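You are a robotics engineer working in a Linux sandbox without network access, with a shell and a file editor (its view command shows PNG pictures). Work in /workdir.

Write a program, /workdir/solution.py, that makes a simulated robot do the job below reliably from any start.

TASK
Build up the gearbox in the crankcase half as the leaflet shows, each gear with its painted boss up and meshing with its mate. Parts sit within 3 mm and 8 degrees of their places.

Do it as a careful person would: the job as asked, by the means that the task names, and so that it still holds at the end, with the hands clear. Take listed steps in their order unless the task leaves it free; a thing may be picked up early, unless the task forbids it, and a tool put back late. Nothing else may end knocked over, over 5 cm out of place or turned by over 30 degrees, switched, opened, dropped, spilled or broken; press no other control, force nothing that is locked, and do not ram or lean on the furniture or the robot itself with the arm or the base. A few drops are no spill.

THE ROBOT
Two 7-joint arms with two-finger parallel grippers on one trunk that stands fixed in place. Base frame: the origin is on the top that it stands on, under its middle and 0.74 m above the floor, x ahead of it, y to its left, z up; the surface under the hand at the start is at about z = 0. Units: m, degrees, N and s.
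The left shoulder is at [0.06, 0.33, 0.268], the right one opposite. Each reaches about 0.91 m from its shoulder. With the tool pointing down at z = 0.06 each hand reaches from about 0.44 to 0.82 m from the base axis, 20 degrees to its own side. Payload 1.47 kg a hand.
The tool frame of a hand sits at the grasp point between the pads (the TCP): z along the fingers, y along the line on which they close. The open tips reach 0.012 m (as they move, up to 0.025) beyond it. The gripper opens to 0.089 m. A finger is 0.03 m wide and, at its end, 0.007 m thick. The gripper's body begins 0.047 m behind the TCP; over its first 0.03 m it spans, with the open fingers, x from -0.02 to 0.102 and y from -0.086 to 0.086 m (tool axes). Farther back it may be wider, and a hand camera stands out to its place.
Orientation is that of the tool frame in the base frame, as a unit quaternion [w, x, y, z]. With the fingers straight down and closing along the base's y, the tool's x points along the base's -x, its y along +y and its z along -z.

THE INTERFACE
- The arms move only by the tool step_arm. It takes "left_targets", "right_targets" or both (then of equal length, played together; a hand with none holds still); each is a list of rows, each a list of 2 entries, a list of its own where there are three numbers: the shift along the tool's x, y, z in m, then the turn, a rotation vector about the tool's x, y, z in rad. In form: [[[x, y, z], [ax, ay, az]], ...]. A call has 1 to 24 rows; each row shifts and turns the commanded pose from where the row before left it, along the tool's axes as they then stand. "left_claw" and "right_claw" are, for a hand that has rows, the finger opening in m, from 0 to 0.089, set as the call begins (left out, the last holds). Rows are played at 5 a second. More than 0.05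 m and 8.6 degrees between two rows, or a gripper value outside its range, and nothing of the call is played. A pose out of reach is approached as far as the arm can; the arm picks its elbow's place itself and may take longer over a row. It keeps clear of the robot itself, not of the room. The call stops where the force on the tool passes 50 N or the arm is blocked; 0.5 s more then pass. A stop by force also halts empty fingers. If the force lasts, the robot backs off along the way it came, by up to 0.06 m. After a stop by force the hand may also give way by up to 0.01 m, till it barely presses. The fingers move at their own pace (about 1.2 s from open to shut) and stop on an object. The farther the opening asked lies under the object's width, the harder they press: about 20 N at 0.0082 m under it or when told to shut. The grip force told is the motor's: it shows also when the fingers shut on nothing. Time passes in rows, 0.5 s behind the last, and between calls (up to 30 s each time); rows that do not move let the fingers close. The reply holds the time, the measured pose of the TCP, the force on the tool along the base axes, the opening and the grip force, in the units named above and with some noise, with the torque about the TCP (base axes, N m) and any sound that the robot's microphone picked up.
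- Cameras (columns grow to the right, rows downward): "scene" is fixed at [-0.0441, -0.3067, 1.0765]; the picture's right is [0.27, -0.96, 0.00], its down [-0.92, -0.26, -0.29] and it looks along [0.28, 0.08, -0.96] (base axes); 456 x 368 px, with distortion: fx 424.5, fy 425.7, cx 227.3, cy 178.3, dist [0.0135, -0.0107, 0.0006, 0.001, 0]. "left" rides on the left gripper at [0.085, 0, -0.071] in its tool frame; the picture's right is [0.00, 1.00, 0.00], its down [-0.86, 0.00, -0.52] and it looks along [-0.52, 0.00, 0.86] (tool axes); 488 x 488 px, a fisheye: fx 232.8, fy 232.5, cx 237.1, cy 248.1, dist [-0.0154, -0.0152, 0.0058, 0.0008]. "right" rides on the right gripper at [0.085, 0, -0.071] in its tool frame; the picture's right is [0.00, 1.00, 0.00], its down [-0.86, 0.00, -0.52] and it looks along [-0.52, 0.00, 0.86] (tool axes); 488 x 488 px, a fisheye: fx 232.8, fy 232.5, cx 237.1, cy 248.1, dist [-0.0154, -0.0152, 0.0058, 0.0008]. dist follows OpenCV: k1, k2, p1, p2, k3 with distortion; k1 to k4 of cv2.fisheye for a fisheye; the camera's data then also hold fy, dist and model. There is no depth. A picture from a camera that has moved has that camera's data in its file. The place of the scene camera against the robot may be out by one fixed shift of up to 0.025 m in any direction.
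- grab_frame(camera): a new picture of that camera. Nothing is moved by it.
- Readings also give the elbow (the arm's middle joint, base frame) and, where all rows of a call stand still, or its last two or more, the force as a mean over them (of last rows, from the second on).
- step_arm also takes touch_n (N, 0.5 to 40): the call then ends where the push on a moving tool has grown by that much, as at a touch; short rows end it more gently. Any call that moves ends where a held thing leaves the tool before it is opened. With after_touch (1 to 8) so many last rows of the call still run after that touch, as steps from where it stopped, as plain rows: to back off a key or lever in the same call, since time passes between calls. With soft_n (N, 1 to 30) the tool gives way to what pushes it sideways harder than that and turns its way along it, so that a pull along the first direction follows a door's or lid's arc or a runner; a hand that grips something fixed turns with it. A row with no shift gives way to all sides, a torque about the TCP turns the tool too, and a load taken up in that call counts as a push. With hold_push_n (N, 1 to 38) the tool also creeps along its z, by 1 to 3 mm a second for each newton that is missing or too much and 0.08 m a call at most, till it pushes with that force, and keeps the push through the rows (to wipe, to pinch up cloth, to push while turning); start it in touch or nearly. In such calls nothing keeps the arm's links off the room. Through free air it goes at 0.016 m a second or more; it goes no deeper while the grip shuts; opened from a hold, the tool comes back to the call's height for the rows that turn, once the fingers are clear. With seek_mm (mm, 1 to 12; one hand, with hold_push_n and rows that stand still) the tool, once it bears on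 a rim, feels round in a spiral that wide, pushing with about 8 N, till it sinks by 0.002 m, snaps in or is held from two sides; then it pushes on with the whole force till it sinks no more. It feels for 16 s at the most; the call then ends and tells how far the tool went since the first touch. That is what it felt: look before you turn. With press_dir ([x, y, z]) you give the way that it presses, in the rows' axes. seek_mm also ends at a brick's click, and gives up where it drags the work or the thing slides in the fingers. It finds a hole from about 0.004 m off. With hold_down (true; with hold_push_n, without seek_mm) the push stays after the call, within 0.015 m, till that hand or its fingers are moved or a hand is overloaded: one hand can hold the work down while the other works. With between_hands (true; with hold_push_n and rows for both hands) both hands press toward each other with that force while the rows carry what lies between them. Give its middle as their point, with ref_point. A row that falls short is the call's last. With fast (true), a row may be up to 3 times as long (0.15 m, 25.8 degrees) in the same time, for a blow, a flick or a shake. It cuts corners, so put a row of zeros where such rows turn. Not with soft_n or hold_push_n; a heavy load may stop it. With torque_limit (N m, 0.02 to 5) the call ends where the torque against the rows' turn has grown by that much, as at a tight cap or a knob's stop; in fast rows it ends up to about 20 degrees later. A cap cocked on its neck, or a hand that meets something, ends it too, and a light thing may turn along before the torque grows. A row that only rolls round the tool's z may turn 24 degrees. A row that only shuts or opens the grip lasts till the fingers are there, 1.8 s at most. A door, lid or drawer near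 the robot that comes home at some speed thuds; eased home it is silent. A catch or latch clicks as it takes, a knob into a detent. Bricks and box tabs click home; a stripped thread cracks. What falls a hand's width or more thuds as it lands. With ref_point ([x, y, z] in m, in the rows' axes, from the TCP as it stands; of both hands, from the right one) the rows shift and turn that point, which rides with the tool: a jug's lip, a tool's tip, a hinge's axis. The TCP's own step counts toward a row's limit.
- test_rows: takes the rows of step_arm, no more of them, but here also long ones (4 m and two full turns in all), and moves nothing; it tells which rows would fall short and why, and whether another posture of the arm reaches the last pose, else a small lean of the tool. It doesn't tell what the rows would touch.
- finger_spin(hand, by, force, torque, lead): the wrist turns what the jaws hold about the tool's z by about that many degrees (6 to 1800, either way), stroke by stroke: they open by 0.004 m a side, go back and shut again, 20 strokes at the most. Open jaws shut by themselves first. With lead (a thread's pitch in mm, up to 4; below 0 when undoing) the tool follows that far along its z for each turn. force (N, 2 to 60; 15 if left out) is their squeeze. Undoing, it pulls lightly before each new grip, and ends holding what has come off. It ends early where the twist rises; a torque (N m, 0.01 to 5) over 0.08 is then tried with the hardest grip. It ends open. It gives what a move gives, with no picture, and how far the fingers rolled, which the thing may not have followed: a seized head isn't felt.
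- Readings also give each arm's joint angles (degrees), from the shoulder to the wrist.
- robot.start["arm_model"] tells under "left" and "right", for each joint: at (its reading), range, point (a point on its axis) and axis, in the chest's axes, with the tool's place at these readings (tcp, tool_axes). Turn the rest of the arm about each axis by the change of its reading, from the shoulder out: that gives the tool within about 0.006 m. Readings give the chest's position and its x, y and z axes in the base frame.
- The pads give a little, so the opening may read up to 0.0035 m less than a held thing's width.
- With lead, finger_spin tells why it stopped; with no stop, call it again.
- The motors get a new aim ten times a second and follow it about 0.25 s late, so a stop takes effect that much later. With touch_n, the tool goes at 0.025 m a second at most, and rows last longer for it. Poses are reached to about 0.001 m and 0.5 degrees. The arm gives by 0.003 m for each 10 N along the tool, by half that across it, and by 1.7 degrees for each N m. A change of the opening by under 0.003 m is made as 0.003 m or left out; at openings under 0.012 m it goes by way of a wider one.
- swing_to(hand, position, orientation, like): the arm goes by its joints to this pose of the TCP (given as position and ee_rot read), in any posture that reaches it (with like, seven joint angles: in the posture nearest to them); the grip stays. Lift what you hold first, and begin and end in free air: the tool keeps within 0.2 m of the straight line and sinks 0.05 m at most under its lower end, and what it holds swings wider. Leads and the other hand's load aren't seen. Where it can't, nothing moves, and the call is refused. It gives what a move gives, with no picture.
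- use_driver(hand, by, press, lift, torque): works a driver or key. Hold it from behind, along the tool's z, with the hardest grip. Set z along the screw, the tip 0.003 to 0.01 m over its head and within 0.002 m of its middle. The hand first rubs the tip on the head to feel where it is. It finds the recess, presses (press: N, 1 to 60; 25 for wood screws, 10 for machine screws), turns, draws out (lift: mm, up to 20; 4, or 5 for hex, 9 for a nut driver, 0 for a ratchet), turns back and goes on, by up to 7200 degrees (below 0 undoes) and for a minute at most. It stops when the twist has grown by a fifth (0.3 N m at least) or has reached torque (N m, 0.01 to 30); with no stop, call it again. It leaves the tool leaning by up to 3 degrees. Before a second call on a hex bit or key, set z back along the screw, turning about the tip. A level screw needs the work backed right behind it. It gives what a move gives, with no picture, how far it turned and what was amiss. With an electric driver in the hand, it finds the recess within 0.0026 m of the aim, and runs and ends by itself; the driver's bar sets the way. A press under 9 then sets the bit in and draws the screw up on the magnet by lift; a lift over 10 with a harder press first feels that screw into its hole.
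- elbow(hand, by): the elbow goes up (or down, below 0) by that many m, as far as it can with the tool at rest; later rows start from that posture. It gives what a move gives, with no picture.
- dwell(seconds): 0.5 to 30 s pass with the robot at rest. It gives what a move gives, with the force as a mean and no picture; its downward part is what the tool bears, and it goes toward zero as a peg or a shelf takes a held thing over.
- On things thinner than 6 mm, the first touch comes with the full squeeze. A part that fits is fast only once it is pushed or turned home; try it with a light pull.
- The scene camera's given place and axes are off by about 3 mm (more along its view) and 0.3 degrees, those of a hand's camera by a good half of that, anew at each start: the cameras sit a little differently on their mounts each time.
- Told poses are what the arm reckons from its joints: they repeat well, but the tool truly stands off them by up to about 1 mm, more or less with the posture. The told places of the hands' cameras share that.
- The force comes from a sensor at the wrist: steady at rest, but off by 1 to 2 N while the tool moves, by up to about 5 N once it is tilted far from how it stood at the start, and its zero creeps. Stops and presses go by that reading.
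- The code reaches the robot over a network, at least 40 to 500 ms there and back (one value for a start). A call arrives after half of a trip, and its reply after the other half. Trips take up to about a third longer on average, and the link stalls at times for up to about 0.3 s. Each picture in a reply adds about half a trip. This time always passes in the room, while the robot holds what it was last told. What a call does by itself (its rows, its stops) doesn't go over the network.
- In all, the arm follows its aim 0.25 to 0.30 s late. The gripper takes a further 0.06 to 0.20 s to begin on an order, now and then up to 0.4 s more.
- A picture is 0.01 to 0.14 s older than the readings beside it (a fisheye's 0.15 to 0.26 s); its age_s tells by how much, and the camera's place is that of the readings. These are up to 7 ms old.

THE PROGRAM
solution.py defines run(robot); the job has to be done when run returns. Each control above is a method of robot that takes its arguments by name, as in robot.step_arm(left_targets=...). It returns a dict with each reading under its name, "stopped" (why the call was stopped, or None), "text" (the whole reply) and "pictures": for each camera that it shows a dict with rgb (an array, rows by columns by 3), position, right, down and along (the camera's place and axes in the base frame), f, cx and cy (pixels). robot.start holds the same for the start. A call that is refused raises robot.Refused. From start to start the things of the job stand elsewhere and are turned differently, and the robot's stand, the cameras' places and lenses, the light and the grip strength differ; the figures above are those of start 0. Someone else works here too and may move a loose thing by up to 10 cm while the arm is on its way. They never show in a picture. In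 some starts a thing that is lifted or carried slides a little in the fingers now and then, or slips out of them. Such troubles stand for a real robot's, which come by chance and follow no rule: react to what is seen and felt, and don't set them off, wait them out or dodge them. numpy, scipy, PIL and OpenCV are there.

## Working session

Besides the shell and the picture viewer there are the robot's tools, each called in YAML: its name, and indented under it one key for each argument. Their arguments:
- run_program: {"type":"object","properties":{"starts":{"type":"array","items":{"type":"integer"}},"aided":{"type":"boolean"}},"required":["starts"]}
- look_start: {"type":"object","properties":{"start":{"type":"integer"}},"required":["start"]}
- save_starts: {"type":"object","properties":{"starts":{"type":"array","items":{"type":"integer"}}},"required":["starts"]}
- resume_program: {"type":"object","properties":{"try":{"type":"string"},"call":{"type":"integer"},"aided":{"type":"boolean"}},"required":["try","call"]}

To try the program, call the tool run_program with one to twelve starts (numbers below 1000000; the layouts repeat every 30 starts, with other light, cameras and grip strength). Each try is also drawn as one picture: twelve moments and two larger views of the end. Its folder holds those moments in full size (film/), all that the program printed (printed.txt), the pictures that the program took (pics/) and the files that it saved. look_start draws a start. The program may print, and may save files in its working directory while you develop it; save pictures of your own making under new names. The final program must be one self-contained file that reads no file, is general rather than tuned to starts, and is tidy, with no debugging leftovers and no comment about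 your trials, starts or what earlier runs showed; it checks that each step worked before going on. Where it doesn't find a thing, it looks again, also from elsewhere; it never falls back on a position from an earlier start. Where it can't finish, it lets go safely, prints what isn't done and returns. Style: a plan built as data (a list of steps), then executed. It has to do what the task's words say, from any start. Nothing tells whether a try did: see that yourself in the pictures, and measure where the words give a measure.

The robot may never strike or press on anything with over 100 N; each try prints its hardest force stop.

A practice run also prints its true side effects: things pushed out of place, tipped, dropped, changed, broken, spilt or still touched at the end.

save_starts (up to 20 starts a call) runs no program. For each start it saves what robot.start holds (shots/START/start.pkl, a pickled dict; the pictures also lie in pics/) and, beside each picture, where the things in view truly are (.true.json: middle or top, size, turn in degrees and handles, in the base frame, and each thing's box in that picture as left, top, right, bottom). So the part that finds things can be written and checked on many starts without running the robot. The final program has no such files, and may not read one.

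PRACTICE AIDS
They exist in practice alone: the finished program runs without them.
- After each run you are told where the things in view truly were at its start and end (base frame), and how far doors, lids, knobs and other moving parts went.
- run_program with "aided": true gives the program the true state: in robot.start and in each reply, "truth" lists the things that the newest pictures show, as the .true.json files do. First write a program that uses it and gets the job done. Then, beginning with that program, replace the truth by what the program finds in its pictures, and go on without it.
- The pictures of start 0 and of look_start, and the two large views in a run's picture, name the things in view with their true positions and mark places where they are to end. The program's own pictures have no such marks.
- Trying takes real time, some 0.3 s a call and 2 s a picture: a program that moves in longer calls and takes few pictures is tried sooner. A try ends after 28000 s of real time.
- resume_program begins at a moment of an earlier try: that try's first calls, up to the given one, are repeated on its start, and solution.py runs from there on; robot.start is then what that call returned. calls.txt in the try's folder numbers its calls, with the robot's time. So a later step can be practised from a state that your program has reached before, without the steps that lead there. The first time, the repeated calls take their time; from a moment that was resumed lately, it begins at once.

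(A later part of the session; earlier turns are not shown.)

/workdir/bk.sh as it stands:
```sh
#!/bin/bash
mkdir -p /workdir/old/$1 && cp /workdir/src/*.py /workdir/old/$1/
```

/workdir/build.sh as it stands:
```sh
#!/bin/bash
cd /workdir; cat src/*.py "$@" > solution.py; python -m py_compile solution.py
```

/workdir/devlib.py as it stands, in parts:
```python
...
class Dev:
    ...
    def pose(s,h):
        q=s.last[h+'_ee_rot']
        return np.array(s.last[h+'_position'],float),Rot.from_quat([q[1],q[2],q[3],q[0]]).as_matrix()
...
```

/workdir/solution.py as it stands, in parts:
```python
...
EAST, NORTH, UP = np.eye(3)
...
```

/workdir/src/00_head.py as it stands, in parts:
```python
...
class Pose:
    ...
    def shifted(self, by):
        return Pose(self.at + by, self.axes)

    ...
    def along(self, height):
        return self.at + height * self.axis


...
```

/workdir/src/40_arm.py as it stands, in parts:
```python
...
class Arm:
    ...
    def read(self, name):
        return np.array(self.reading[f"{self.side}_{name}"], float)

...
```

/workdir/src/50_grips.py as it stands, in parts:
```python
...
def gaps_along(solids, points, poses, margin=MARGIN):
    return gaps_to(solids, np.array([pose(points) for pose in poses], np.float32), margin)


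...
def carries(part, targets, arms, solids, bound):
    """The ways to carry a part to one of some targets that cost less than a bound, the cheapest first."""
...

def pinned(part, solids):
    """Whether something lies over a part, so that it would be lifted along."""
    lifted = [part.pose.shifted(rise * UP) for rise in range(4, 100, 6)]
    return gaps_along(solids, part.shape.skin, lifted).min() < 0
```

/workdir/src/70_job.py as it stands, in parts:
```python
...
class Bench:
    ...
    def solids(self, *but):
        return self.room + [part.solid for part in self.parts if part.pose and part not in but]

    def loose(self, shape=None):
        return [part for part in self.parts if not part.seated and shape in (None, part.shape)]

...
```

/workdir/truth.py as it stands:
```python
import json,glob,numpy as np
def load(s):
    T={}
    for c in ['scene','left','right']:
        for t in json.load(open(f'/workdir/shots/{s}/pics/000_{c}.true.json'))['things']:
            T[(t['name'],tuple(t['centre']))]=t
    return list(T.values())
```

```bash
cd /workdir; cat src/70_job.py
```

```text
# ---------------------------------------------------------------- the bench: what is known of it, and moving over it

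TALLEST_LOOSE = 120
LOOK_HEIGHT = 215


class Bench:
    """The room and the parts as far as they are known, and the arms that move among them."""

    def __init__(self, robot):
        self.robot = robot
        self.arms = [Arm(robot, side) for side in ("left", "right")]
        self.parts = [Part(step.shape) for step in PLAN]
        self.case = None
        self.room = []

    def solids(self, *but):
        return self.room + [part.solid for part in self.parts if part.pose and part not in but]

    def loose(self, shape=None):
        return [part for part in self.parts if not part.seated and shape in (None, part.shape)]

    def route(self, arm, goal, load=None):
        """Poses that lead up, across as low as is safe, and down to a goal. A load is a part and its pose in the hand."""
        start, points = arm.tool, hand_points(round(arm.gap + PLAY))
        if load:
            points = np.concatenate([points, load[1](load[0].shape.halo)])
        solids = [solid for solid in self.solids(load and load[0]) if solid.high[2] < 300]
        floor = TALLEST_LOOSE + 12 if norm((goal.at - start.at)[:2]) > 45 else 0
        for top in max(start.at[2], goal.at[2]) + np.arange(0, 300, 15):
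            ends = at_height(start, top), at_height(goal, top)
            across = [ends[0]] + arm.sweep_on(*ends)
            passed = [pose for a, b in zip(across, across[1:]) for pose in straight(a, b, 20)]
            if (min(pose(points)[:, 2].min() for pose in passed) > floor
                    and gaps_along(solids, points, passed, 14).min() >= 14):
                break
        return straight(start, ends[0]) + across[1:] + straight(ends[1], goal)

    def travel(self, arm, goal, load=None, opening=None):
        """Brings a hand to a pose in free air, with the other one out of the way."""
        for other in self.arms:
            if other is not arm and norm(other.tool.at - other.rest.at) > 30:
                other.play(other.rows(self.route(other, other.rest)))
        for _ in range(2):
            stopped = arm.play(arm.rows(self.route(arm, goal, load)) + [STILL], opening)
            if stopped:
                raise Setback(f"the {arm.side} arm was stopped: {stopped}")
            if norm(arm.tool.at - goal.at) < 6 and norm(turn_of(arm.tool.axes.T @ goal.axes)) < 4:
                return
        raise Setback(f"the {arm.side} arm fell short")

    def view_from(self, arm, at, side):
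        """A view from the pose nearest to the given one that the arm takes with ease."""
        out = (at - arm.shoulder) * (1, 1, 0)
        at = at + unit(out) * (np.clip(norm(out), 215, 660) - norm(out))
        side = azimuth(out) + np.clip(wrap(side - azimuth(out)), -150, 150)
        tool = upright_tool(at, side)
        while gaps_along(self.room, hand_points(WIDE_OPEN), [tool], 25).min() < 25:
            tool = tool.shifted(10 * unit(self.case.at - tool.at * (1, 1, 0)) + 5 * UP)
        self.travel(arm, tool)
        return arm.look()

    def survey(self):
        """Finds the case, calibrates the hands' cameras on it, and finds the parts."""
        start = self.robot.start["pictures"]
        self.case, _ = spot_case([View(start[arm.side], arm.tool, arm.gap) for arm in self.arms])
        self.room = fixed_solids(self.case) + robot_solids([arm.shoulder for arm in self.arms])
        views = []
        for arm in self.arms:
            taken = [self.survey_view(arm, *stand) for stand in SURVEY[arm.side][:3]]
            arm.mount[6:8] = np.mean([view.tool(CAMERA_IN_TOOL) - view.told.at for view in taken], 0)[:2]
            self.case, arm.mount, agreement = fit_case(self.case, taken, arm.mount, (2, 0.25), (8, 6, 5, 3, 2, 1.5, 1.5))
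            if agreement < 0.5:
                raise Setback("the crankcase is not where it was first seen")
            arm.white = white_of(self.case, [view.mounted(arm.mount) for view in taken])
            views += [view.mounted(arm.mount, arm.white) for view in taken]
            views += [self.survey_view(arm, *stand) for stand in SURVEY[arm.side][3:]]
        hull = self.hull(views)
        self.room = fixed_solids(self.case) + robot_solids([arm.shoulder for arm in self.arms])
        built = [solid for solid in self.room if not solid.plain]
        self.room += [large_thing(self.case, footprint) for footprint in hull.footprints()
                      if gaps_to(built, footprint.mean(0)[None, None] + 5 * UP).min() > 5]
        self.locate(hull, views)

    def survey_view(self, arm, x, y, z, side):
        return self.view_from(arm, self.case(vec(x, y, z)), side + azimuth(self.case.axes[:, 0]))

    def hull(self, views, around=None):
        corners = self.case(corners_of(*WORK_AREA))
        low, high = corners.min(0), corners.max(0)
        if around is not None:
            low[:2], high[:2] = around[:2] - 200, around[:2] + 200
        return Hull(views, low, high)

    def locate(self, hull, views):
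        over_case = Solid(self.case, vec(-90, -140, 0), vec(105, 135, 200), lambda points: outline_distance(points, RIM))
        hull.leave_out([solid for solid in self.room if not solid.plain] + [over_case], 3)
        locate(self.parts, hull, views, self.room)

    def views_round(self, spot, turned=0):
        """Views of a spot from all round."""
        arm = min(self.arms, key=lambda arm: abs(norm((spot - arm.shoulder)[:2]) - 400))
        sides = azimuth(spot - arm.shoulder) + turned + vec(-130, -45, 45, 130)
        return [self.view_from(arm, vec(*spot[:2], LOOK_HEIGHT) + 20 * heading(side), side) for side in sides]

    def search(self):
        """Looks for the parts that are missing: round where each was last, then all over the bench."""
        for part in self.parts:
            if not part.pose and part.last is not None:
                views = self.views_round(part.last)
                self.locate(self.hull(views, part.last), views)
        if not all(part.pose for part in self.parts):
            views = [self.survey_view(arm, *(stand + CHANCE.uniform(-1, 1, 4) * (30, 30, 0, 40) + (0, 0, 30, 0)))
                     for arm in self.arms for stand in SURVEY[arm.side][2:]]
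            self.locate(self.hull(views), views)

    def review(self, view, spot):
        """Checks in a view that the loose parts near a spot are where they were."""
        gone = []
        for part in self.loose():
            if part.pose and norm((part.middle - spot)[:2]) < 160:
                sights = sights_of(part.shape, part.pose, [view], self.solids(part))
                if sights and sights[0].share > 0.6:
                    _, score = jostle(sights, part.pose, (1.5, 1.5, 1, 1, 1, 1), 3)
                    TRACE("review", part, score)
                    if score < min(0.5, part.score - 0.15):
                        gone.append(part)
        for part in gone:
            part.lose(part.middle)
        if gone:
            raise Setback("something has been moved")


# ---------------------------------------------------------------- fitting the parts

ATTEMPTS = 7
AWKWARD, TOO_AWKWARD = 12, 30


def moved_with(tool, before, after, whole=False):
    """The tool's pose when a part goes from one pose to another; a round part's spin does not count."""
    rotation = after.axes @ before.axes.T if whole else swing(before.axis, after.axis)
    return tool.turned(rotation, before.at).shifted(after.at - before.at)


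class Fitter:
    """Carries out the plan's steps."""

    def __init__(self, bench):
        self.bench = bench
        self.carry = None
        self.held = None

    def fit(self, step):
        """Fits one part, with fresh attempts after setbacks. Tells whether it sits."""
        for _ in range(ATTEMPTS):
            try:
                self.let_go()
                if not all(part.pose for part in self.bench.parts):
                    self.bench.search()
                carry, to_seat = self.choose(step)
                TRACE("carry", carry, to_seat)
                self.pick(carry)
                if to_seat:
                    self.insert(step)
                    self.confirm(step, carry)
                    return True
                self.set_down(carry.target, carry.place)
            except Setback as setback:
                print(f"{step.name}: {setback}")
        return False

    def choose(self, step):
        """The next carry: the part to its seat if that can be done; else aside for a better grip, or what is in its way."""
        bench, home = self.bench, step.home(self.bench.case)
        parts = [part for part in bench.loose(step.shape) if part.pose]
        if not parts:
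            raise Setback("it is nowhere to be seen")

        def options(part, targets, bound, *but):
            solids = bench.solids(part, *but)
            return [] if pinned(part, solids) else carries(part, targets, bench.arms, solids, bound)

        def first_in_reach(found):
            return next((carry for carry in sorted(found, key=lambda carry: carry.cost)[:12] if carry.in_reach()), None)

        for bound in AWKWARD, TOO_AWKWARD:
            if carry := first_in_reach([carry for part in parts for carry in options(part, [home], bound)]):
                return carry, True
            for part in parts:
                neighbours = [other for other in bench.loose() if other.pose and other is not part
                              and norm(other.middle - part.middle) < 130]
                for other in sorted(neighbours, key=lambda other: norm(other.middle - part.middle)):
                    if options(part, [home], bound, other) and (
                            carry := first_in_reach(options(other, self.free_places(other), bound))):
                        return carry, False
                if carry := first_in_reach(options(part, self.free_places(part, upright=True), bound)):
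                    return carry, False
        raise Setback("no grip on it is in reach")

    def free_places(self, part, upright=False):
        """A few poses on the board, far from all else, in which a part can be put aside."""
        bench, shape = self.bench, part.shape
        x0, x1, y0, y1, top = WOODEN_BLOCKS[0]
        spots = bench.case(np.stack(np.meshgrid(np.arange(x0 + 50, x1 - 49, 15), np.arange(y0 + 50, y1 - 49, 15),
                                                [top + 4.0]), -1).reshape(-1, 3))
        room = gaps_to([solid for solid in bench.solids() if solid.high[2] > top + 1], spots[:, None], 70).min(1)
        merit = room - 0.1 * norm(spots - bench.case.at) - 0.05 * norm(spots - part.middle)
        places = []
        for _ in range(3):
            spot = spots[merit.argmax()]
            merit[norm(spots - spot) < 120] = -np.inf
            axes = np.eye(3) if upright else part.pose.axes
            places.append(rested(shape, Pose(spot - axes[:, 2] * (1, 1, 0) * shape.height / 2, axes), bench.room, top))
        return places

    def pick(self, carry):
        """Looks at the part from two sides, grips it and lifts it."""
        bench, part, arm, shape = self.bench, carry.part, carry.arm, carry.part.shape
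        side = lean_and_side(carry.pick.axes)[1] - 80 * np.sign(arm.twist(carry.pick))
        height = max(LOOK_HEIGHT - 40, part.solid.high[2] + 110)
        overview = bench.view_from(arm, vec(*part.middle[:2], height), side)
        bench.review(overview, part.middle)
        stand_off = 22 + tip_reach(carry.grip.width) - carry.pick.local(carry.source(shape.skin))[:, 2].min()
        bench.travel(arm, carry.pick.shifted(-stand_off * carry.pick.axis), opening=carry.grip.width + PLAY)
        pose, score = either_way(shape, carry.source, [overview, arm.look()], bench.solids(part))
        TRACE("inspect", part, pose, score)
        if score < min(0.5, part.score - 0.15):
            part.lose(part.middle)
            raise Setback("it is not where it was")
        part.pose, part.score = pose, score
        pick = moved_with(carry.pick, carry.source, pose, not shape.round)
        if norm(pose.at - carry.source.at) > 6 or between(pick.axis, carry.pick.axis) > 7:
            raise Setback("it lies otherwise than it seemed")
        part.mishaps[arm, carry.grip] += 1
        above = pick.shifted(-stand_off * pick.axis)
        arm.settle(pick.shifted((15 - stand_off) * pick.axis))
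        arm.settle(pick, touch_n=5)
        if norm(arm.tool.at - pick.at) > 2.5:
            arm.move(above, 10)
            raise Setback("the fingers met something")
        self.held = arm.tool.inverse() * pose
        arm.play([STILL] * 3, carry.grip.width - PLAY)
        TRACE("closed", arm)
        if abs(arm.gap - carry.grip.width + 0.5) > 2.5:
            arm.play([STILL] * 3, max(arm.gap, carry.grip.width) + PLAY)
            arm.move(above, 10)
            part.lose(part.middle)
            raise Setback("the fingers did not close on it")
        self.carry = carry
        self.held = centred(shape, self.held, carry.grip)
        stopped = arm.move(arm.tool.shifted(25 * UP), 5, touch_n=10)
        self.check_grip()
        if stopped:
            raise Setback("it is caught on something")

    def check_grip(self):
        carry = self.carry
        if carry.arm.gap < carry.grip.width - 4.5:
            self.carry = None
            carry.part.lose(carry.arm.tool.at)
            raise Setback("it slipped out of the fingers")

    def bring(self, goal):
        try:
            self.bench.travel(self.carry.arm, goal, (self.carry.part, self.held))
        finally:
            self.check_grip()

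    def placing(self, target, place):
        """The tool's pose, near a planned one, that brings the part as it lies in the fingers to a target."""
        return moved_with(place, place * self.held, target)

    def see_held(self, view):
        """Measures how the part lies in the fingers, as it may have slid."""
        shape, tool = self.carry.part.shape, view.tool
        pose = tool * self.held
        sights = [Sight(shape, pose, view, [])]
        pose, agreement = fit_pose(sights, pose, (1, 0.3, 1.5, 0.5, 2, 0.1), axes=tool.axes)
        TRACE("held", view, self.held, tool.inverse() * pose, agreement, rate(sights, [pose])[0])
        self.held = tool.inverse() * pose

    def see_mouth(self, step, view):
        """The part's pose at home and where it enters its seat, as a view from close by shows them."""
        bench, arm = self.bench, self.carry.arm
        case, _, agreement = fit_case(bench.case, [view], arm.mount, (0.01, 0.001), (2, 1.5, 1.5))
        home = step.home(case if agreement > 0.1 and norm(case.at - bench.case.at) < 3 else bench.case)
        mouth = at_height(home, step.mouth)
        for shaft in bench.parts:
            if shaft.shape is step.shaft:
                sights = [Sight(shaft.shape, shaft.pose, view, bench.solids(shaft, self.carry.part) + [self.load()])]
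                pose, fits = fit_pose(sights, shaft.pose, (1, 1, 0.01, 1, 1, 0.01))
                TRACE("tip", pose.along(shaft.shape.height) - mouth.at, fits)
                mouth = Pose(vec(*pose.along(shaft.shape.height)[:2], step.mouth), home.axes)
        TRACE("case", case.at - bench.case.at, agreement)
        return home, mouth

    def load(self):
        return Part(self.carry.part.shape, self.carry.arm.tool * self.held).solid

    def insert(self, step):
        """Brings the part over its seat, aims by sight, and lowers it by feel."""
        carry, arm = self.carry, self.carry.arm
        for _ in range(3):
            over = self.placing(at_height(carry.target, step.mouth + 20), carry.place)
            self.bring(over.shifted(-30 * unit(over.axes[:, 0] * (1, 1, 0))))
            view = arm.look()
            self.see_held(view)
            home, mouth = self.see_mouth(step, view)
            arm.move(self.placing(mouth.shifted(20 * UP), carry.place))
            arm.settle(self.placing(mouth.shifted(4 * UP), carry.place))
            self.check_grip()
            if self.lower(step, mouth, home):
                carry.part.pose = home
                return self.release()
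            self.check_grip()
            arm.move(at_height(arm.tool, over.at[2]), 5, touch_n=15)
        raise Setback("it does not go in")

    def lower(self, step, mouth, home):
        """Lowers the part till it bears; feels for the hole on a rim, and turns a gear till its teeth mesh."""
        arm, place = self.carry.arm, self.carry.place

        def left():
            self.check_grip()
            return (arm.tool * self.held).at[2] - step.foot

        depth = step.mouth - step.foot
        way = straight(arm.tool, self.placing(mouth.shifted(-min(6, depth) * UP), place), 4)
        way += straight(way[-1], self.placing(home.shifted(-2 * UP), place), 5)
        arm.play(arm.rows(way), touch_n=3)
        TRACE("down", arm, left())
        if left() > depth - 3:
            arm.press(5, seek_mm=3)
            TRACE("seek", arm, left())
            if left() > depth - 2:
                return False
        if left() > 10:
            arm.move(arm.tool.shifted(-(left() + 2) * UP), 5, touch_n=6)
            TRACE("on", arm, left())
        for sense in (1, -1, -1, 1) if step.shaft and step.shape.teeth else ():
            if left() > 3:
                arm.press(3, [[[0, 0, 0], [0, 0, np.radians(2 * sense)]]] * 12)
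                TRACE("twist", arm, left())
        arm.press(step.push)
        TRACE("push", arm, left())
        return left() < min(4, depth / 2)

    def release(self):
        """Opens the fingers and draws them off the part."""
        arm, part, tool = self.carry.arm, self.carry.part, self.carry.arm.tool
        arm.play([STILL] * 3, self.carry.grip.width + PLAY)
        self.carry = None
        away = 15 + tip_reach(arm.gap) - tool.local(part.pose(part.shape.skin))[:, 2].min()
        arm.move(arm.tool.shifted(-away * tool.axis), 10)

    def confirm(self, step, carry):
        """Checks by sight that the part sits at home."""
        bench, part, arm = self.bench, carry.part, carry.arm
        home = part.pose
        arm.move(arm.tool.shifted(max(25, step.mouth + 50 - arm.tool.at[2]) * UP))
        view = arm.look()
        pose, score = polished(part.shape, home, [view], bench.solids(part), vec(0.3, 0.3, 2.5, 1, 1, 0.3))
        TRACE("confirm", view, part, pose.at - home.at, between(pose.axis, UP), score)
        part.seated = True

    def set_down(self, target, place):
        """Puts the part down on the board."""
        carry, arm = self.carry, self.carry.arm
        self.bring(self.placing(target.shifted(20 * UP), place))
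        self.see_held(arm.look())
        arm.settle(self.placing(target.shifted(5 * UP), place))
        arm.move(self.placing(target.shifted(-4 * UP), place), 1.5, touch_n=2)
        self.check_grip()
        carry.part.pose = target
        carry.part.mishaps.clear()
        self.release()

    def let_go(self):
        """Puts aside what a hand still holds after a setback."""
        if carry := self.carry:
            self.check_grip()
            part, solids = carry.part, self.bench.solids(carry.part)
            places = [(*best_tool(carry.arm, part.shape, carry.grip, target, solids, TOO_AWKWARD), target)
                      for target in self.free_places(part, upright=True)]
            place, cost, target = min(places, key=lambda choice: choice[1])
            self.set_down(*((target, place) if cost < TOO_AWKWARD else (carry.source, carry.pick)))


def centred(shape, held, grip):
    """A part's pose in the tool's frame once the closing fingers have squared it up between them."""
    pinch = held.along(np.clip(grip.height, 0, shape.height))
    held = held.turned(swing(held.axis, unit(held.axis * (1, 0, 1))), pinch)
    return held.shifted(-pinch[1] * NORTH)


def run(robot):
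    bench = Bench(robot)
    fitter, undone = Fitter(bench), list(PLAN)
    try:
        bench.survey()
        while undone and fitter.fit(undone[0]):
            undone.pop(0)
        fitter.let_go()
        for arm in bench.arms:
            bench.travel(arm, arm.rest)
    except Setback as setback:
        print(setback)
    print("Not done: " + ", ".join(step.name for step in undone) if undone else "The gearbox is built up.")


def TRACE(*args):
    pass
```

```bash
cd /workdir; cat t_plan.py x_trace.py dv.py
```

```text
from dv import *
SH['dowel']=DOWEL
LOC=pickle.load(open('loc.pkl','rb'))
class Fake:
    def __init__(s,k):s.start=pickle.load(open(f'shots/{k}/start.pkl','rb'))
    def test_rows(s,**k):assert len(list(k.values())[0])<=24;return {}
NM={sh:n for n,sh in SH.items()}
def work(s):
    t0=time.time();b=Bench(Fake(s));V,c=survey(s);b.case=c;H=b.hull(V);b.room=fixed_solids(c)+robot_solids([a.shoulder for a in b.arms]);built=[x for x in b.room if not x.plain]
    b.room+=[large_thing(c,f) for f in H.footprints() if gaps_to(built,f.mean(0)[None,None]+5*UP).min()>5]
    b.parts=[Part(SH[n],Pose(*p) if p else Pose(c.at+[122.05,174.36,18.18],swing(UP,unit(vec(.75,.04,.65))))) for n,p in LOC[s]]
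    F=Fitter(b);o=[];arms=''
    for st in PLAN:
        for k in range(4):
            try:cy,seat=F.choose(st)
            except Setback as e:o.append(f'FAIL {st.name}');p=b.loose(st.shape)[0];p.pose=st.home(c);p.seated=True;break
            arms+=cy.arm.side[0]
            if not seat or cy.cost>6 or cy.grip.tilt:o.append(f"{st.name}{'' if seat else ' ASIDE '+NM[cy.part.shape]+str((cy.target.at-c.at).round()[:2])} {cy.arm.side[0]} {cy.cost:.1f} t{cy.grip.tilt}{'u'*cy.grip.camera_up}")
            cy.part.pose=cy.target;cy.part.seated=seat
            if seat:break
    return f'{s} {time.time()-t0:.0f}s {arms} '+'; '.join(o)
if __name__=='__main__':
    from multiprocessing import Pool
    for r in Pool(2).map(work,list(map(int,sys.argv[1:])) or range(30),1):print(r)


# ======== dev tracing
import pickle as _pk, time as _tm, sys as _sys
np.set_printoptions(precision=2,suppress=True,linewidth=200)
_NAMES={s.shape:s.name.split("'s ")[-1].replace('far ','').replace('near ','') for s in PLAN}
class _Rec:
    def __init__(s,r):s.r=r;s.start=r.start;s.Refused=r.Refused;s.log=[];s.t=0;s.truth=None
    def __getattr__(s,n):
        f=getattr(s.r,n)
        def g(**k):
            r=f(**k);s.t=r.get('time_s',s.t)
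            if n=='grab_frame':s.truth=r.get('truth')
            s.log.append((n,k,{a:b for a,b in r.items() if a!='truth' or n=='grab_frame'}))
            if r.get('stopped') and 'as much as was asked' not in r['stopped']:print('    !',len(s.log),r['stopped'][:150])
            if n=='test_rows' and 'short' in r['text']:print('    test:',r['text'][:230])
            snd=[l for l in r.get('text','').split('\n') if 'sound' in l or 'heard' in l or 'microphone' in l]
            if snd:print('    snd',len(s.log),snd[0][:100])
            return r
        return g
def _true(shape,near):
    key=_NAMES[shape].split();c=[t for t in (_R.truth or []) if all(k in t['name'] for k in key)]
    if not c:return ''
    t=min(c,key=lambda t:norm(1000*vec(*t['centre'])-near));return f"true d{near-1000*vec(*t['centre'])} tilt {t['tilt']} foot {1000*t['foot_top_z'][0]:.0f}"
def TRACE(tag,*a):
    h=f'  [{len(_R.log)} t{_R.t:.0f}] {tag}'
    if tag=='carry':
        c=a[0];print(f"== {h} {_NAMES[c.part.shape]} {'seat' if a[1] else 'ASIDE '+str(c.target.at)} {c.arm.side} cost {c.cost:.1f} grip {c.grip.height},{c.grip.tilt},{c.grip.camera_up} at {c.part.middle.round()} tilt {between(c.source.axis,UP):.0f} twist {c.arm.twist(c.pick):.0f}>{c.arm.twist(c.place):.0f}")
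    elif tag=='review':
        if a[1]<.55:print(h,_NAMES[a[0].shape],f'{a[1]:.2f}/{a[0].score:.2f}')
    elif tag=='inspect':p,q,sc=a;m=q.along(p.shape.height/2);print(h,m-p.middle,f'tilt {between(q.axis,UP):.1f} score {sc:.2f}',_true(p.shape,m))
    elif tag=='closed':print(h,f"gap {a[0].gap:.1f} force {a[0].read('finger_force')}")
    elif tag=='held':v,a0,a1,ag,sc=a[:5];sh=_F.carry.part.shape;print(h,a0.along(sh.height/2),'>',a1.along(sh.height/2)-a0.along(sh.height/2),f'tilt {between(a0.axis,a1.axis):.1f} agr {ag:.2f} sc {sc:.2f}',_true(sh,(v.tool*a1).along(sh.height/2)),*a[5:])
    elif tag in('down','seek','on','twist','push'):print(h,f'left {a[1]:.1f}',a[0].read('contact_force'),(a[0].tool*_F.held).at[:2]-_F.carry.target.at[:2])
    elif tag=='confirm':v,p,d,t,sc=a;print(h,d,f'tilt {t:.1f} sc {sc:.2f}',_true(p.shape,p.middle))
    else:print(h,*[np.round(x,2) if isinstance(x,(float,np.ndarray)) else x for x in a])
_run=run;_Fi=Fitter.__init__
def _init(s,b):
    global _F;_F=s;_Fi(s,b)
Fitter.__init__=_init
_loc=Bench.locate
def _locate(s,h,v):
    was=[p for p in s.parts if not p.pose];_loc(s,h,v)
    print(f'  [{len(_R.log)}] locate','; '.join(f"{_NAMES[p.shape]} {p.score:.2f}"+(f" {p.middle.round()} t{between(p.pose.axis,UP):.0f}" if len(was)<5 else '') if p.pose else 'MISSING '+_NAMES[p.shape] for p in was))
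Bench.locate=_locate
def run(robot):
    global _R;_R=_Rec(robot);t=_tm.process_time()
    try:_run(_R)
    finally:
        print('calls',len(_R.log),'sim',_R.t,'cpu',round(_tm.process_time()-t))
        if not getattr(robot,'replay',0):_pk.dump((robot.start,_R.log),open('log.pkl','wb'))
"dev helpers on top of the production sources"
import glob,pickle,sys,json,time
import numpy as np
np.set_printoptions(precision=2,suppress=True,linewidth=200)
_src=''.join(open(f).read()+'\n' for f in sorted(glob.glob('/workdir/src/*.py')))
open('/tmp/_all.py','w').write(_src)
exec(compile(_src,'/tmp/_all.py','exec'))
from cam import sheet
import truth as _t
def survey_data(s):
    f=sorted(glob.glob(f'/workdir/runs/01[0-3]_start{s}/survey.pkl'))[-1]
    d=pickle.load(open(f,'rb'));V=[]
    for e in d['log']:
        v=View(e['pic'],Pose(*e['tool']),e['gap']);v.rgb=np.float32(e['pic']['rgb']);v.side=e['side'];v.tag=e['tag'];v.truth=e['truth'];V.append(v)
    return V,d['case']
def topview(v,x0,x1,y0,y1,z,px):
    X,Y=np.meshgrid(np.arange(x1,x0,-px),np.arange(y1,y0,-px),indexing='ij')
    uv=v.project(np.stack([X,Y,0*X+z],-1)).astype(np.float32)
    return np.clip(cv2.remap(getattr(v,'rgb',v.smooth),uv[...,0],uv[...,1],cv2.INTER_CUBIC),0,255).astype(np.uint8)
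_cal=pickle.load(open('/workdir/cal.pkl','rb'))
def survey(s):
    V,c=survey_data(s);out=[v.mounted(_cal[s][v.side][2]) for v in V]
    wb={side:white_of(Pose(c.astype(float)),[v for v in out if v.side==side and v.tag<3]) for side in('left','right')}
    for v in out:v.rgb=v.rgb/np.float32(wb[v.side]);v.smooth=v.smooth/np.float32(wb[v.side])
    return out,Pose(c.astype(float))
def truths(V):
    T={}
    for v in V:
        tt=v.truth['things'] if isinstance(v.truth,dict) else v.truth
        for t in tt: T[t['name'],tuple(t['centre'])]=t
    return list(T.values())
def crop(v,at,half,size=240,up=None):
    "virtual pinhole view toward a point"
    d=unit(at-v.pose.at);r=unit(np.cross(d,UP if up is None else up));dn=np.cross(d,r)
    a=np.linspace(-half,half,size);P=at+a[None,:,None]*r+a[:,None,None]*dn
    uv=v.project(P).astype(np.float32)
    im=np.clip(cv2.remap(getattr(v,'rgb',v.smooth),uv[...,0],uv[...,1],cv2.INTER_CUBIC),0,255).astype(np.uint8)
    def to(Q):
        q=Q-v.pose.at;q=v.pose.at+q*(norm(at-v.pose.at)/(q@d))[:,None]-at
        return np.stack([q@r,q@dn],1)/half*(size-1)/2+(size-1)/2
    return im,to
def dots(im,uv,col=(255,0,0)):
    for p in uv:
        if abs(p).max()<5000: cv2.circle(im,(int(p[0]*16),int(p[1]*16)),10,col,-1,cv2.LINE_AA,4)
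    return im
def runsnaps(run):
    out=[]
    for f in sorted(glob.glob(f'/workdir/runs/{run}/snap*.pkl')):
        d=pickle.load(open(f,'rb'));out.append((f.split('/')[-1],d))
    return out
def old_views(run,mounts={'left':[2.01,-.21,.08,.251,-.041,-.156],'right':[-1.54,-.06,-.26,-.013,.203,-.066]}):
    out=[]
    for n,d in runsnaps(run):
        side=n.split('_')[2];st=d['state'];w,x,y,z=st[side+'_ee_rot']
        v=View(d['pic'],Pose(1000*np.array(st[side+'_position']),Rotation.from_quat([x,y,z,w]).as_matrix()),1000*st[side+'_finger_gap'])
        v=v.mounted(np.concatenate([mounts[side],(v.tool(CAMERA_IN_TOOL)-v.told.at)*[1,1,0]]));v.truth=d['truth'];v.side=side;out.append(v)
    return out
SH={'shaft bearing':BEARING,'main shaft':MAIN_SHAFT,'lay shaft':LAY_SHAFT,'thrust washer':WASHER,'shift drum':DRUM,'kick start spindle':SPINDLE,'oil strainer':STRAINER}
SH.update({s.name.replace(' ',' marked ',1):s.shape for s in PLAN if 'gear' in s.name})
def runlog(run):
    out=[]
    for e in pickle.load(open(f'/workdir/runs/{run}/log.pkl','rb')):
        v=View(e['pic'],Pose(*e['tool']),e['gap']).mounted(e['mount']);v.tag=e['tag'];v.side=e['side'];v.truth=e.get('truth');out.append(v)
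    return out
def true_pose(t):
    c=1000*np.array(t['centre'])
    return Pose(vec(c[0],c[1],1000*t['foot_top_z'][0]),turn(UP,t['yaw']))
def sideview(v,pose,h,half=20,px=.25):
    a=pose.axis;s=unit(np.cross(a,v.pose.at-pose.along(h/2)))
    Z,S=np.meshgrid(np.arange(-8,h+8,px),np.arange(-half,half,px));P=pose.at+Z[...,None]*a+S[...,None]*s
    uv=v.project(P).astype(np.float32);im=np.clip(cv2.remap(getattr(v,'rgb',v.smooth),uv[...,0],uv[...,1],cv2.INTER_CUBIC)*1.4,0,255).astype(np.uint8)
    for z in range(0,int(h)+6,5):
        c=int((z+8)/px);cv2.line(im,(c,0),(c,6),(0,255,0))
        if z%10==0:cv2.putText(im,str(z),(c-6,18),0,.35,(0,255,0))
    for r in range(-15,16,5):cv2.line(im,(0,int((r+half)/px)),(6,int((r+half)/px)),(0,255,0))
    return im
def overlay(s,p,half,size=370,gain=1.4):
    im,to=crop(s.view,p.along(s.shape.height/2),half,size);im=np.clip(im*gain,0,255).astype(np.uint8);f=s.facing(p)
    dots(im,to(f(s.edges.points)),(0,255,0))
    mk=(s.view.tints[s.view.cells(s.view.project(f(s.spots)))]*TINT_SUPPORT[s.tints]).sum(-1)
    for q,m,t,w in zip(to(f(s.spots)),mk,s.tints,s.shares):
        if m<.5 and w:cv2.circle(im,tuple(q.astype(int).tolist()),3,(255,0,255) if t==5 else (255,0,0) if t==0 else (255,255,0),1)
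    cv2.putText(im,'%.2f %.2f'%(s.rate(p.at[None],p.axes[None])[0],s.share),(5,size-8),0,.6,(255,255,255));return im
```

View /workdir/start0/pics/000_scene.png

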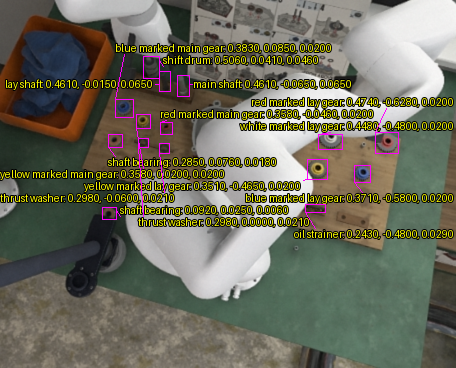

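```bash
cd /workdir; ./bk.sh draft1; python - <<'E'
import re
p='src/50_grips.py';s=open(p).read()
s=s.replace('''def pinned(part, solids):
    """Whether something lies over a part, so that it would be lifted along."""
    lifted = [part.pose.shifted(rise * UP) for rise in range(4, 100, 6)]
    return gaps_along(solids, part.shape.skin, lifted).min() < 0
''','''def pinned(part, others):
    """Whether one of some other parts lies over a part, so that it would be lifted along."""
    lifted = [part.pose.shifted(rise * UP) for rise in range(4, 100, 6)]
    return gaps_along([other.solid for other in others], part.shape.skin, lifted).min() < -0.5
''')
open(p,'w').write(s)
p='src/70_job.py';s=open(p).read()
s=s.replace('''            solids = bench.solids(part, *but)
            return [] if pinned(part, solids) else carries(part, targets, bench.arms, solids, bound)
''','''            if pinned(part, [other for other in bench.loose() if other.pose and other not in (part, *but)]):
                return []
            return carries(part, targets, bench.arms, bench.solids(part, *but), bound)
''')
open(p,'w').write(s)
E
export OMP_NUM_THREADS=1 OPENBLAS_NUM_THREADS=1; time python t_plan.py
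```

```text
0 13s rrrrrrrrrrrrrrrrrrr lay shaft's bearing ASIDE shaft bearing[-131.  133.] r 6.6 t15; near dowel r 7.4 t30
1 17s rllllrlrlrlrrrrrlrll lay shaft's bearing ASIDE shaft bearing[-131.  -77.] l 5.0 t15; lay shaft's thrust washer ASIDE shift drum[-130.  133.] r 0.1 t0
2 15s rlllrlrlrlrllllllrl lay shaft's thrust washer ASIDE shift drum[ 20. 193.] l 0.1 t0; kick start spindle l 5.1 t60
3 17s lllrlrlrlrllrlrlrl FAIL lay shaft's bearing; lay shaft's thrust washer ASIDE kick start spindle[ -11. -212.] l 0.4 t0
4 15s llllrrlrlrrrllrll FAIL red main gear; shift drum l 4.7 t60u; near dowel l 7.3 t30u
5 15s rlllllrlrlrllllrlll lay shaft's thrust washer ASIDE kick start spindle[ -11. -212.] l 0.3 t0
6 15s rrllrlrlrlrrrrlrlrl lay shaft's thrust washer ASIDE kick start spindle[-130.  133.] r 0.1 t0
7 22s rllllrrlrlrrllrl lay shaft's bearing ASIDE shaft bearing[-131.  -77.] l 6.7 t15; FAIL red main gear; FAIL kick start spindle; far dowel r 7.8 t30; FAIL near dowel
8 14s rlllrlrlrlrlllllrll lay shaft's thrust washer ASIDE shift drum[  5. 208.] l 0.1 t0
9 13s lrllrlrlrllrrllrlrl blue main gear ASIDE kick start spindle[-88. 123.] l 5.3 t60; kick start spindle r 3.8 t45u
10 19s rlrllrlrlrlrrlrllrll lay shaft's bearing ASIDE shaft bearing[-131.  133.] l 7.0 t15; lay shaft's thrust washer ASIDE kick start spindle[  5. 208.] l 0.3 t0
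11 17s lllllrlrlrlrrlllllrl lay shaft's bearing ASIDE shaft bearing[-131.  133.] l 4.7 t15; lay shaft's thrust washer ASIDE shift drum[  5. 193.] l 0.0 t0
12 16s lrllrlrlrlrrrrrllrl lay shaft's thrust washer ASIDE shift drum[-130.  133.] r 0.0 t0
13 15s rlrrrrrrrrrrrlrrrr 
14 17s rrllrlrlrlrlllllrll lay shaft's thrust washer ASIDE shift drum[  5. 193.] l 0.0 t0; near dowel l 4.6 t30u
15 13s rrllrlrlllrllllrll 
16 15s rrllrlrlrlrrllllrll lay shaft's thrust washer ASIDE shift drum[  4. 193.] l 0.0 t0; kick start spindle l 5.7 t60u
17 13s rlllrlrlrlrlrlllll 
18 17s lllrlrlrlrrlrlllll FAIL lay shaft's bearing; lay shaft's thrust washer ASIDE shift drum[  5. 193.] l 0.2 t0
19 13s lrllrlrlrlrlllllrl lay shaft's bearing r 6.2 t0
20 15s rllrlrlrlrlllllrl main shaft's bearing r 6.3 t0; FAIL lay shaft's bearing
21 13s rlllrlrlrlrrlllrll main shaft l 3.1 t45
22 16s rlllrlrlrlrlllllll lay shaft's thrust washer ASIDE shift drum[  5. 253.] l 0.1 t0; FAIL near dowel
23 13s rrllrlrlrlrlllllll kick start spindle l 6.4 t60u; near dowel l 6.2 t30
24 14s lrllllrlrlrllllllll lay shaft's thrust washer ASIDE kick start spindle[  5. 313.] l 0.1 t0
25 17s rlllrllrlrlrllllrll red main gear ASIDE kick start spindle[ 20. 193.] l 0.0 t0
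26 15s rrlrrrrrrlrrrllrrr 
27 18s lrllrlrlrlrrlllrll 
28 13s rrllrlrlrlrrrlllll 
29 18s rrllrlrlrrrlrlrll FAIL blue main gear; lay shaft's thrust washer ASIDE shift drum[  4. 268.] l 0.0 t0; FAIL kick start spindle
real	4m3.898s
user	7m32.376s
sys	0m3.635s
```

```bash
cd /workdir; ./build.sh x_trace.py
```

```text
(no output)
```

run_program:
  starts: [17]
  aided: true

```text
start 17: the program ran to its end; ended at 753 s after 454 calls; force stops 0; side effects: none; picture: runs/016_start17/film.png
truly, at the start (base frame, m): shaft bearing middle [0.2, -0.046, 0.018], turned -167.0 degrees; shaft bearing middle [0.229, 0.399, 0.018], turned -1.0 degrees; main shaft middle [0.461, 0.235, 0.065], turned -90.0 degrees; lay shaft middle [0.462, 0.285, 0.065], turned -90.0 degrees; white marked lay gear middle [0.448, -0.18, 0.02], turned -90.0 degrees; red marked main gear middle [0.512, 0.308, 0.014], turned -61.0 degrees; red marked lay gear middle [0.438, -0.308, 0.02], turned -122.0 degrees; yellow marked main gear middle [0.368, 0.308, 0.02], turned 98.0 degrees; yellow marked lay gear middle [0.362, -0.148, 0.02], turned -23.0 degrees; blue marked main gear middle [0.517, 0.399, 0.015], turned 129.0 degrees; blue marked lay gear middle [0.332, -0.297, 0.02], turned -107.0 degrees; thrust washer middle [0.298, 0.24, 0.021], turned -90.0 degrees; thrust washer middle [0.298, 0.3, 0.021], turned -90.0 degrees; shift drum middle [0.39, 0.404, 0.058], turned 64.0 degrees; kick start spindle middle [0.329, 0.221, 0.056], turned 52.0 degrees; oil strainer middle [0.243, -0.18, 0.029], turned -90.0 degrees
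truly, at the end (base frame, m): main shaft middle [0.369, 0.047, 0.09], turned -121.0 degrees; lay shaft middle [0.369, 0.005, 0.09], turned -130.0 degrees; white marked lay gear middle [0.369, 0.004, 0.071], turned -106.0 degrees; red marked lay gear middle [0.369, 0.005, 0.087], turned -45.0 degrees; yellow marked main gear middle [0.37, 0.047, 0.103], turned 48.0 degrees; yellow marked lay gear middle [0.369, 0.004, 0.103], turned -43.0 degrees; blue marked main gear middle [0.37, 0.047, 0.119], turned 76.0 degrees; blue marked lay gear middle [0.369, 0.004, 0.119], turned -134.0 degrees; thrust washer middle [0.309, 0.238, 0.018], turned -62.0 degrees; thrust washer middle [0.289, 0.3, 0.019], turned -104.0 degrees; shift drum middle [0.39, 0.404, 0.058], turned 64.0 degrees; kick start spindle middle [0.329, 0.221, 0.056], turned 52.0 degrees; oil strainer middle [0.243, -0.18, 0.029], turned -90.0 degrees; hollow dowel middle [0.211, -0.112, 0.022], turned 132.0 degrees; hollow dowel middle [0.243, -0.305, 0.022], turned -90.0 degrees; blue work shirt middle [0.316, 0.588, 0.048], its own corners (two of the hem, then the upper outer ends) [[0.314, 0.683, 0.008], [0.335, 0.576, 0.006], [0.192, 0.677, 0.016], [0.381, 0.654, 0.005]], the middle of its top edge [0.276, 0.479, 0.008], 12% lying open
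62 sc 0.67 true d[-0.23  0.19  1.54] tilt 4 foot 158
  [383 t633] tip [ 0.16 -0.9   0.2 ] 0.49
  [383 t633] case [-0.49  0.3   0.  ] 0.5
  [388 t641] down left 1.3 [ 0.3  0.2 -1.2] [-0.27 -0.59]
  [389 t643] push left 0.9 [-0.7  1.3  2.9] [ 0.18 -1.14]
  [394 t648] confirm [ 0.19  0.21 -0.78] tilt 2.1 sc 0.69 true d[-0.54  1.06  0.1 ] tilt 0 foot 95
==   [395 t648] carry blue main gear seat left cost 0.1 grip 11,0,False at [517. 399.  15.] tilt 18 twist -2>-8
  [401 t661] inspect [-0.02 -0.13 -0.03] tilt 16.4 score 0.97 true d[-0.34 -0.57 -0.5 ] tilt 17 foot -3
  [408 t670] closed gap 24.0 force 22.4
  [412 t677] held [-0.08  0.   28.4 ] > [-0.49 -0.03  0.22] tilt 0.6 agr 0.67 sc 0.58 true d[-0.57  0.81 -0.82] tilt 0 foot 161
  [412 t677] tip [ 0.59 -0.47  0.2 ] 0.53
  [412 t677] case [-0.14  0.08  0.  ] 0.62
  [415 t683] down left -0.5 [-0.1  0.1  0.3] [0.39 0.43]
  [416 t685] push left -0.6 [-0.3  0.3  2.8] [0.72 0.04]
  [421 t690] confirm [-0.19  0.46 -1.7 ] tilt 0.5 sc 0.83 true d[-0.22 -0.15  0.1 ] tilt 0 foot 111
    test: right hand would fall short: row 16, 17 (row 16: the arm would meet the other arm; short by 0.038 m and 12.0 degrees; no clear posture reaches the last pose from here; it does with the tool turned by [11.0, 11.0, 0.0] degrees abou
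==   [423 t690] carry blue lay gear seat left cost 0.9 grip 11,0,False at [ 448. -195.   20.] tilt 0 twist 0>-44
  [429 t700] inspect [-0.75 -0.14  0.  ] tilt 0.0 score 0.83 true d[ 0.03 -0.59  0.1 ] tilt 0 foot 12
  [436 t709] closed gap 24.0 force 22.7
  [440 t716] held [ 0.31  0.   28.2 ] > [-0.07  0.2   0.11] tilt 1.1 agr 0.57 sc 0.63 true d[ 0.18 -0.02 -0.31] tilt 1 foot 159
  [440 t716] tip [ 0.06 -0.93  0.2 ] 0.64
  [440 t716] case [-0.15  0.12  0.  ] 0.52
  [445 t723] down left -0.1 [-0.2  0.3  0.6] [ 0.4  -0.47]
  [446 t725] push left -0.1 [-0.5  1.   2.8] [ 0.45 -0.63]
  [451 t730] confirm [-0.14  0.3  -1.08] tilt 2.0 sc 0.74 true d[-0.22  0.88  0.1 ] tilt 0 foot 111
main shaft's thrust washer: no grip on it is in reach
main shaft's thrust washer: no grip on it is in reach
main shaft's thrust washer: no grip on it is in reach
main shaft's thrust washer: no grip on it is in reach
main shaft's thrust washer: no grip on it is in reach
main shaft's thrust washer: no grip on it is in reach
main shaft's thrust washer: no grip on it is in reach
Not done: main shaft's thrust washer, lay shaft's thrust washer, shift drum, kick start spindle, far dowel, near dowel, oil strainer
calls 454 sim 752.8 cpu 56
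```

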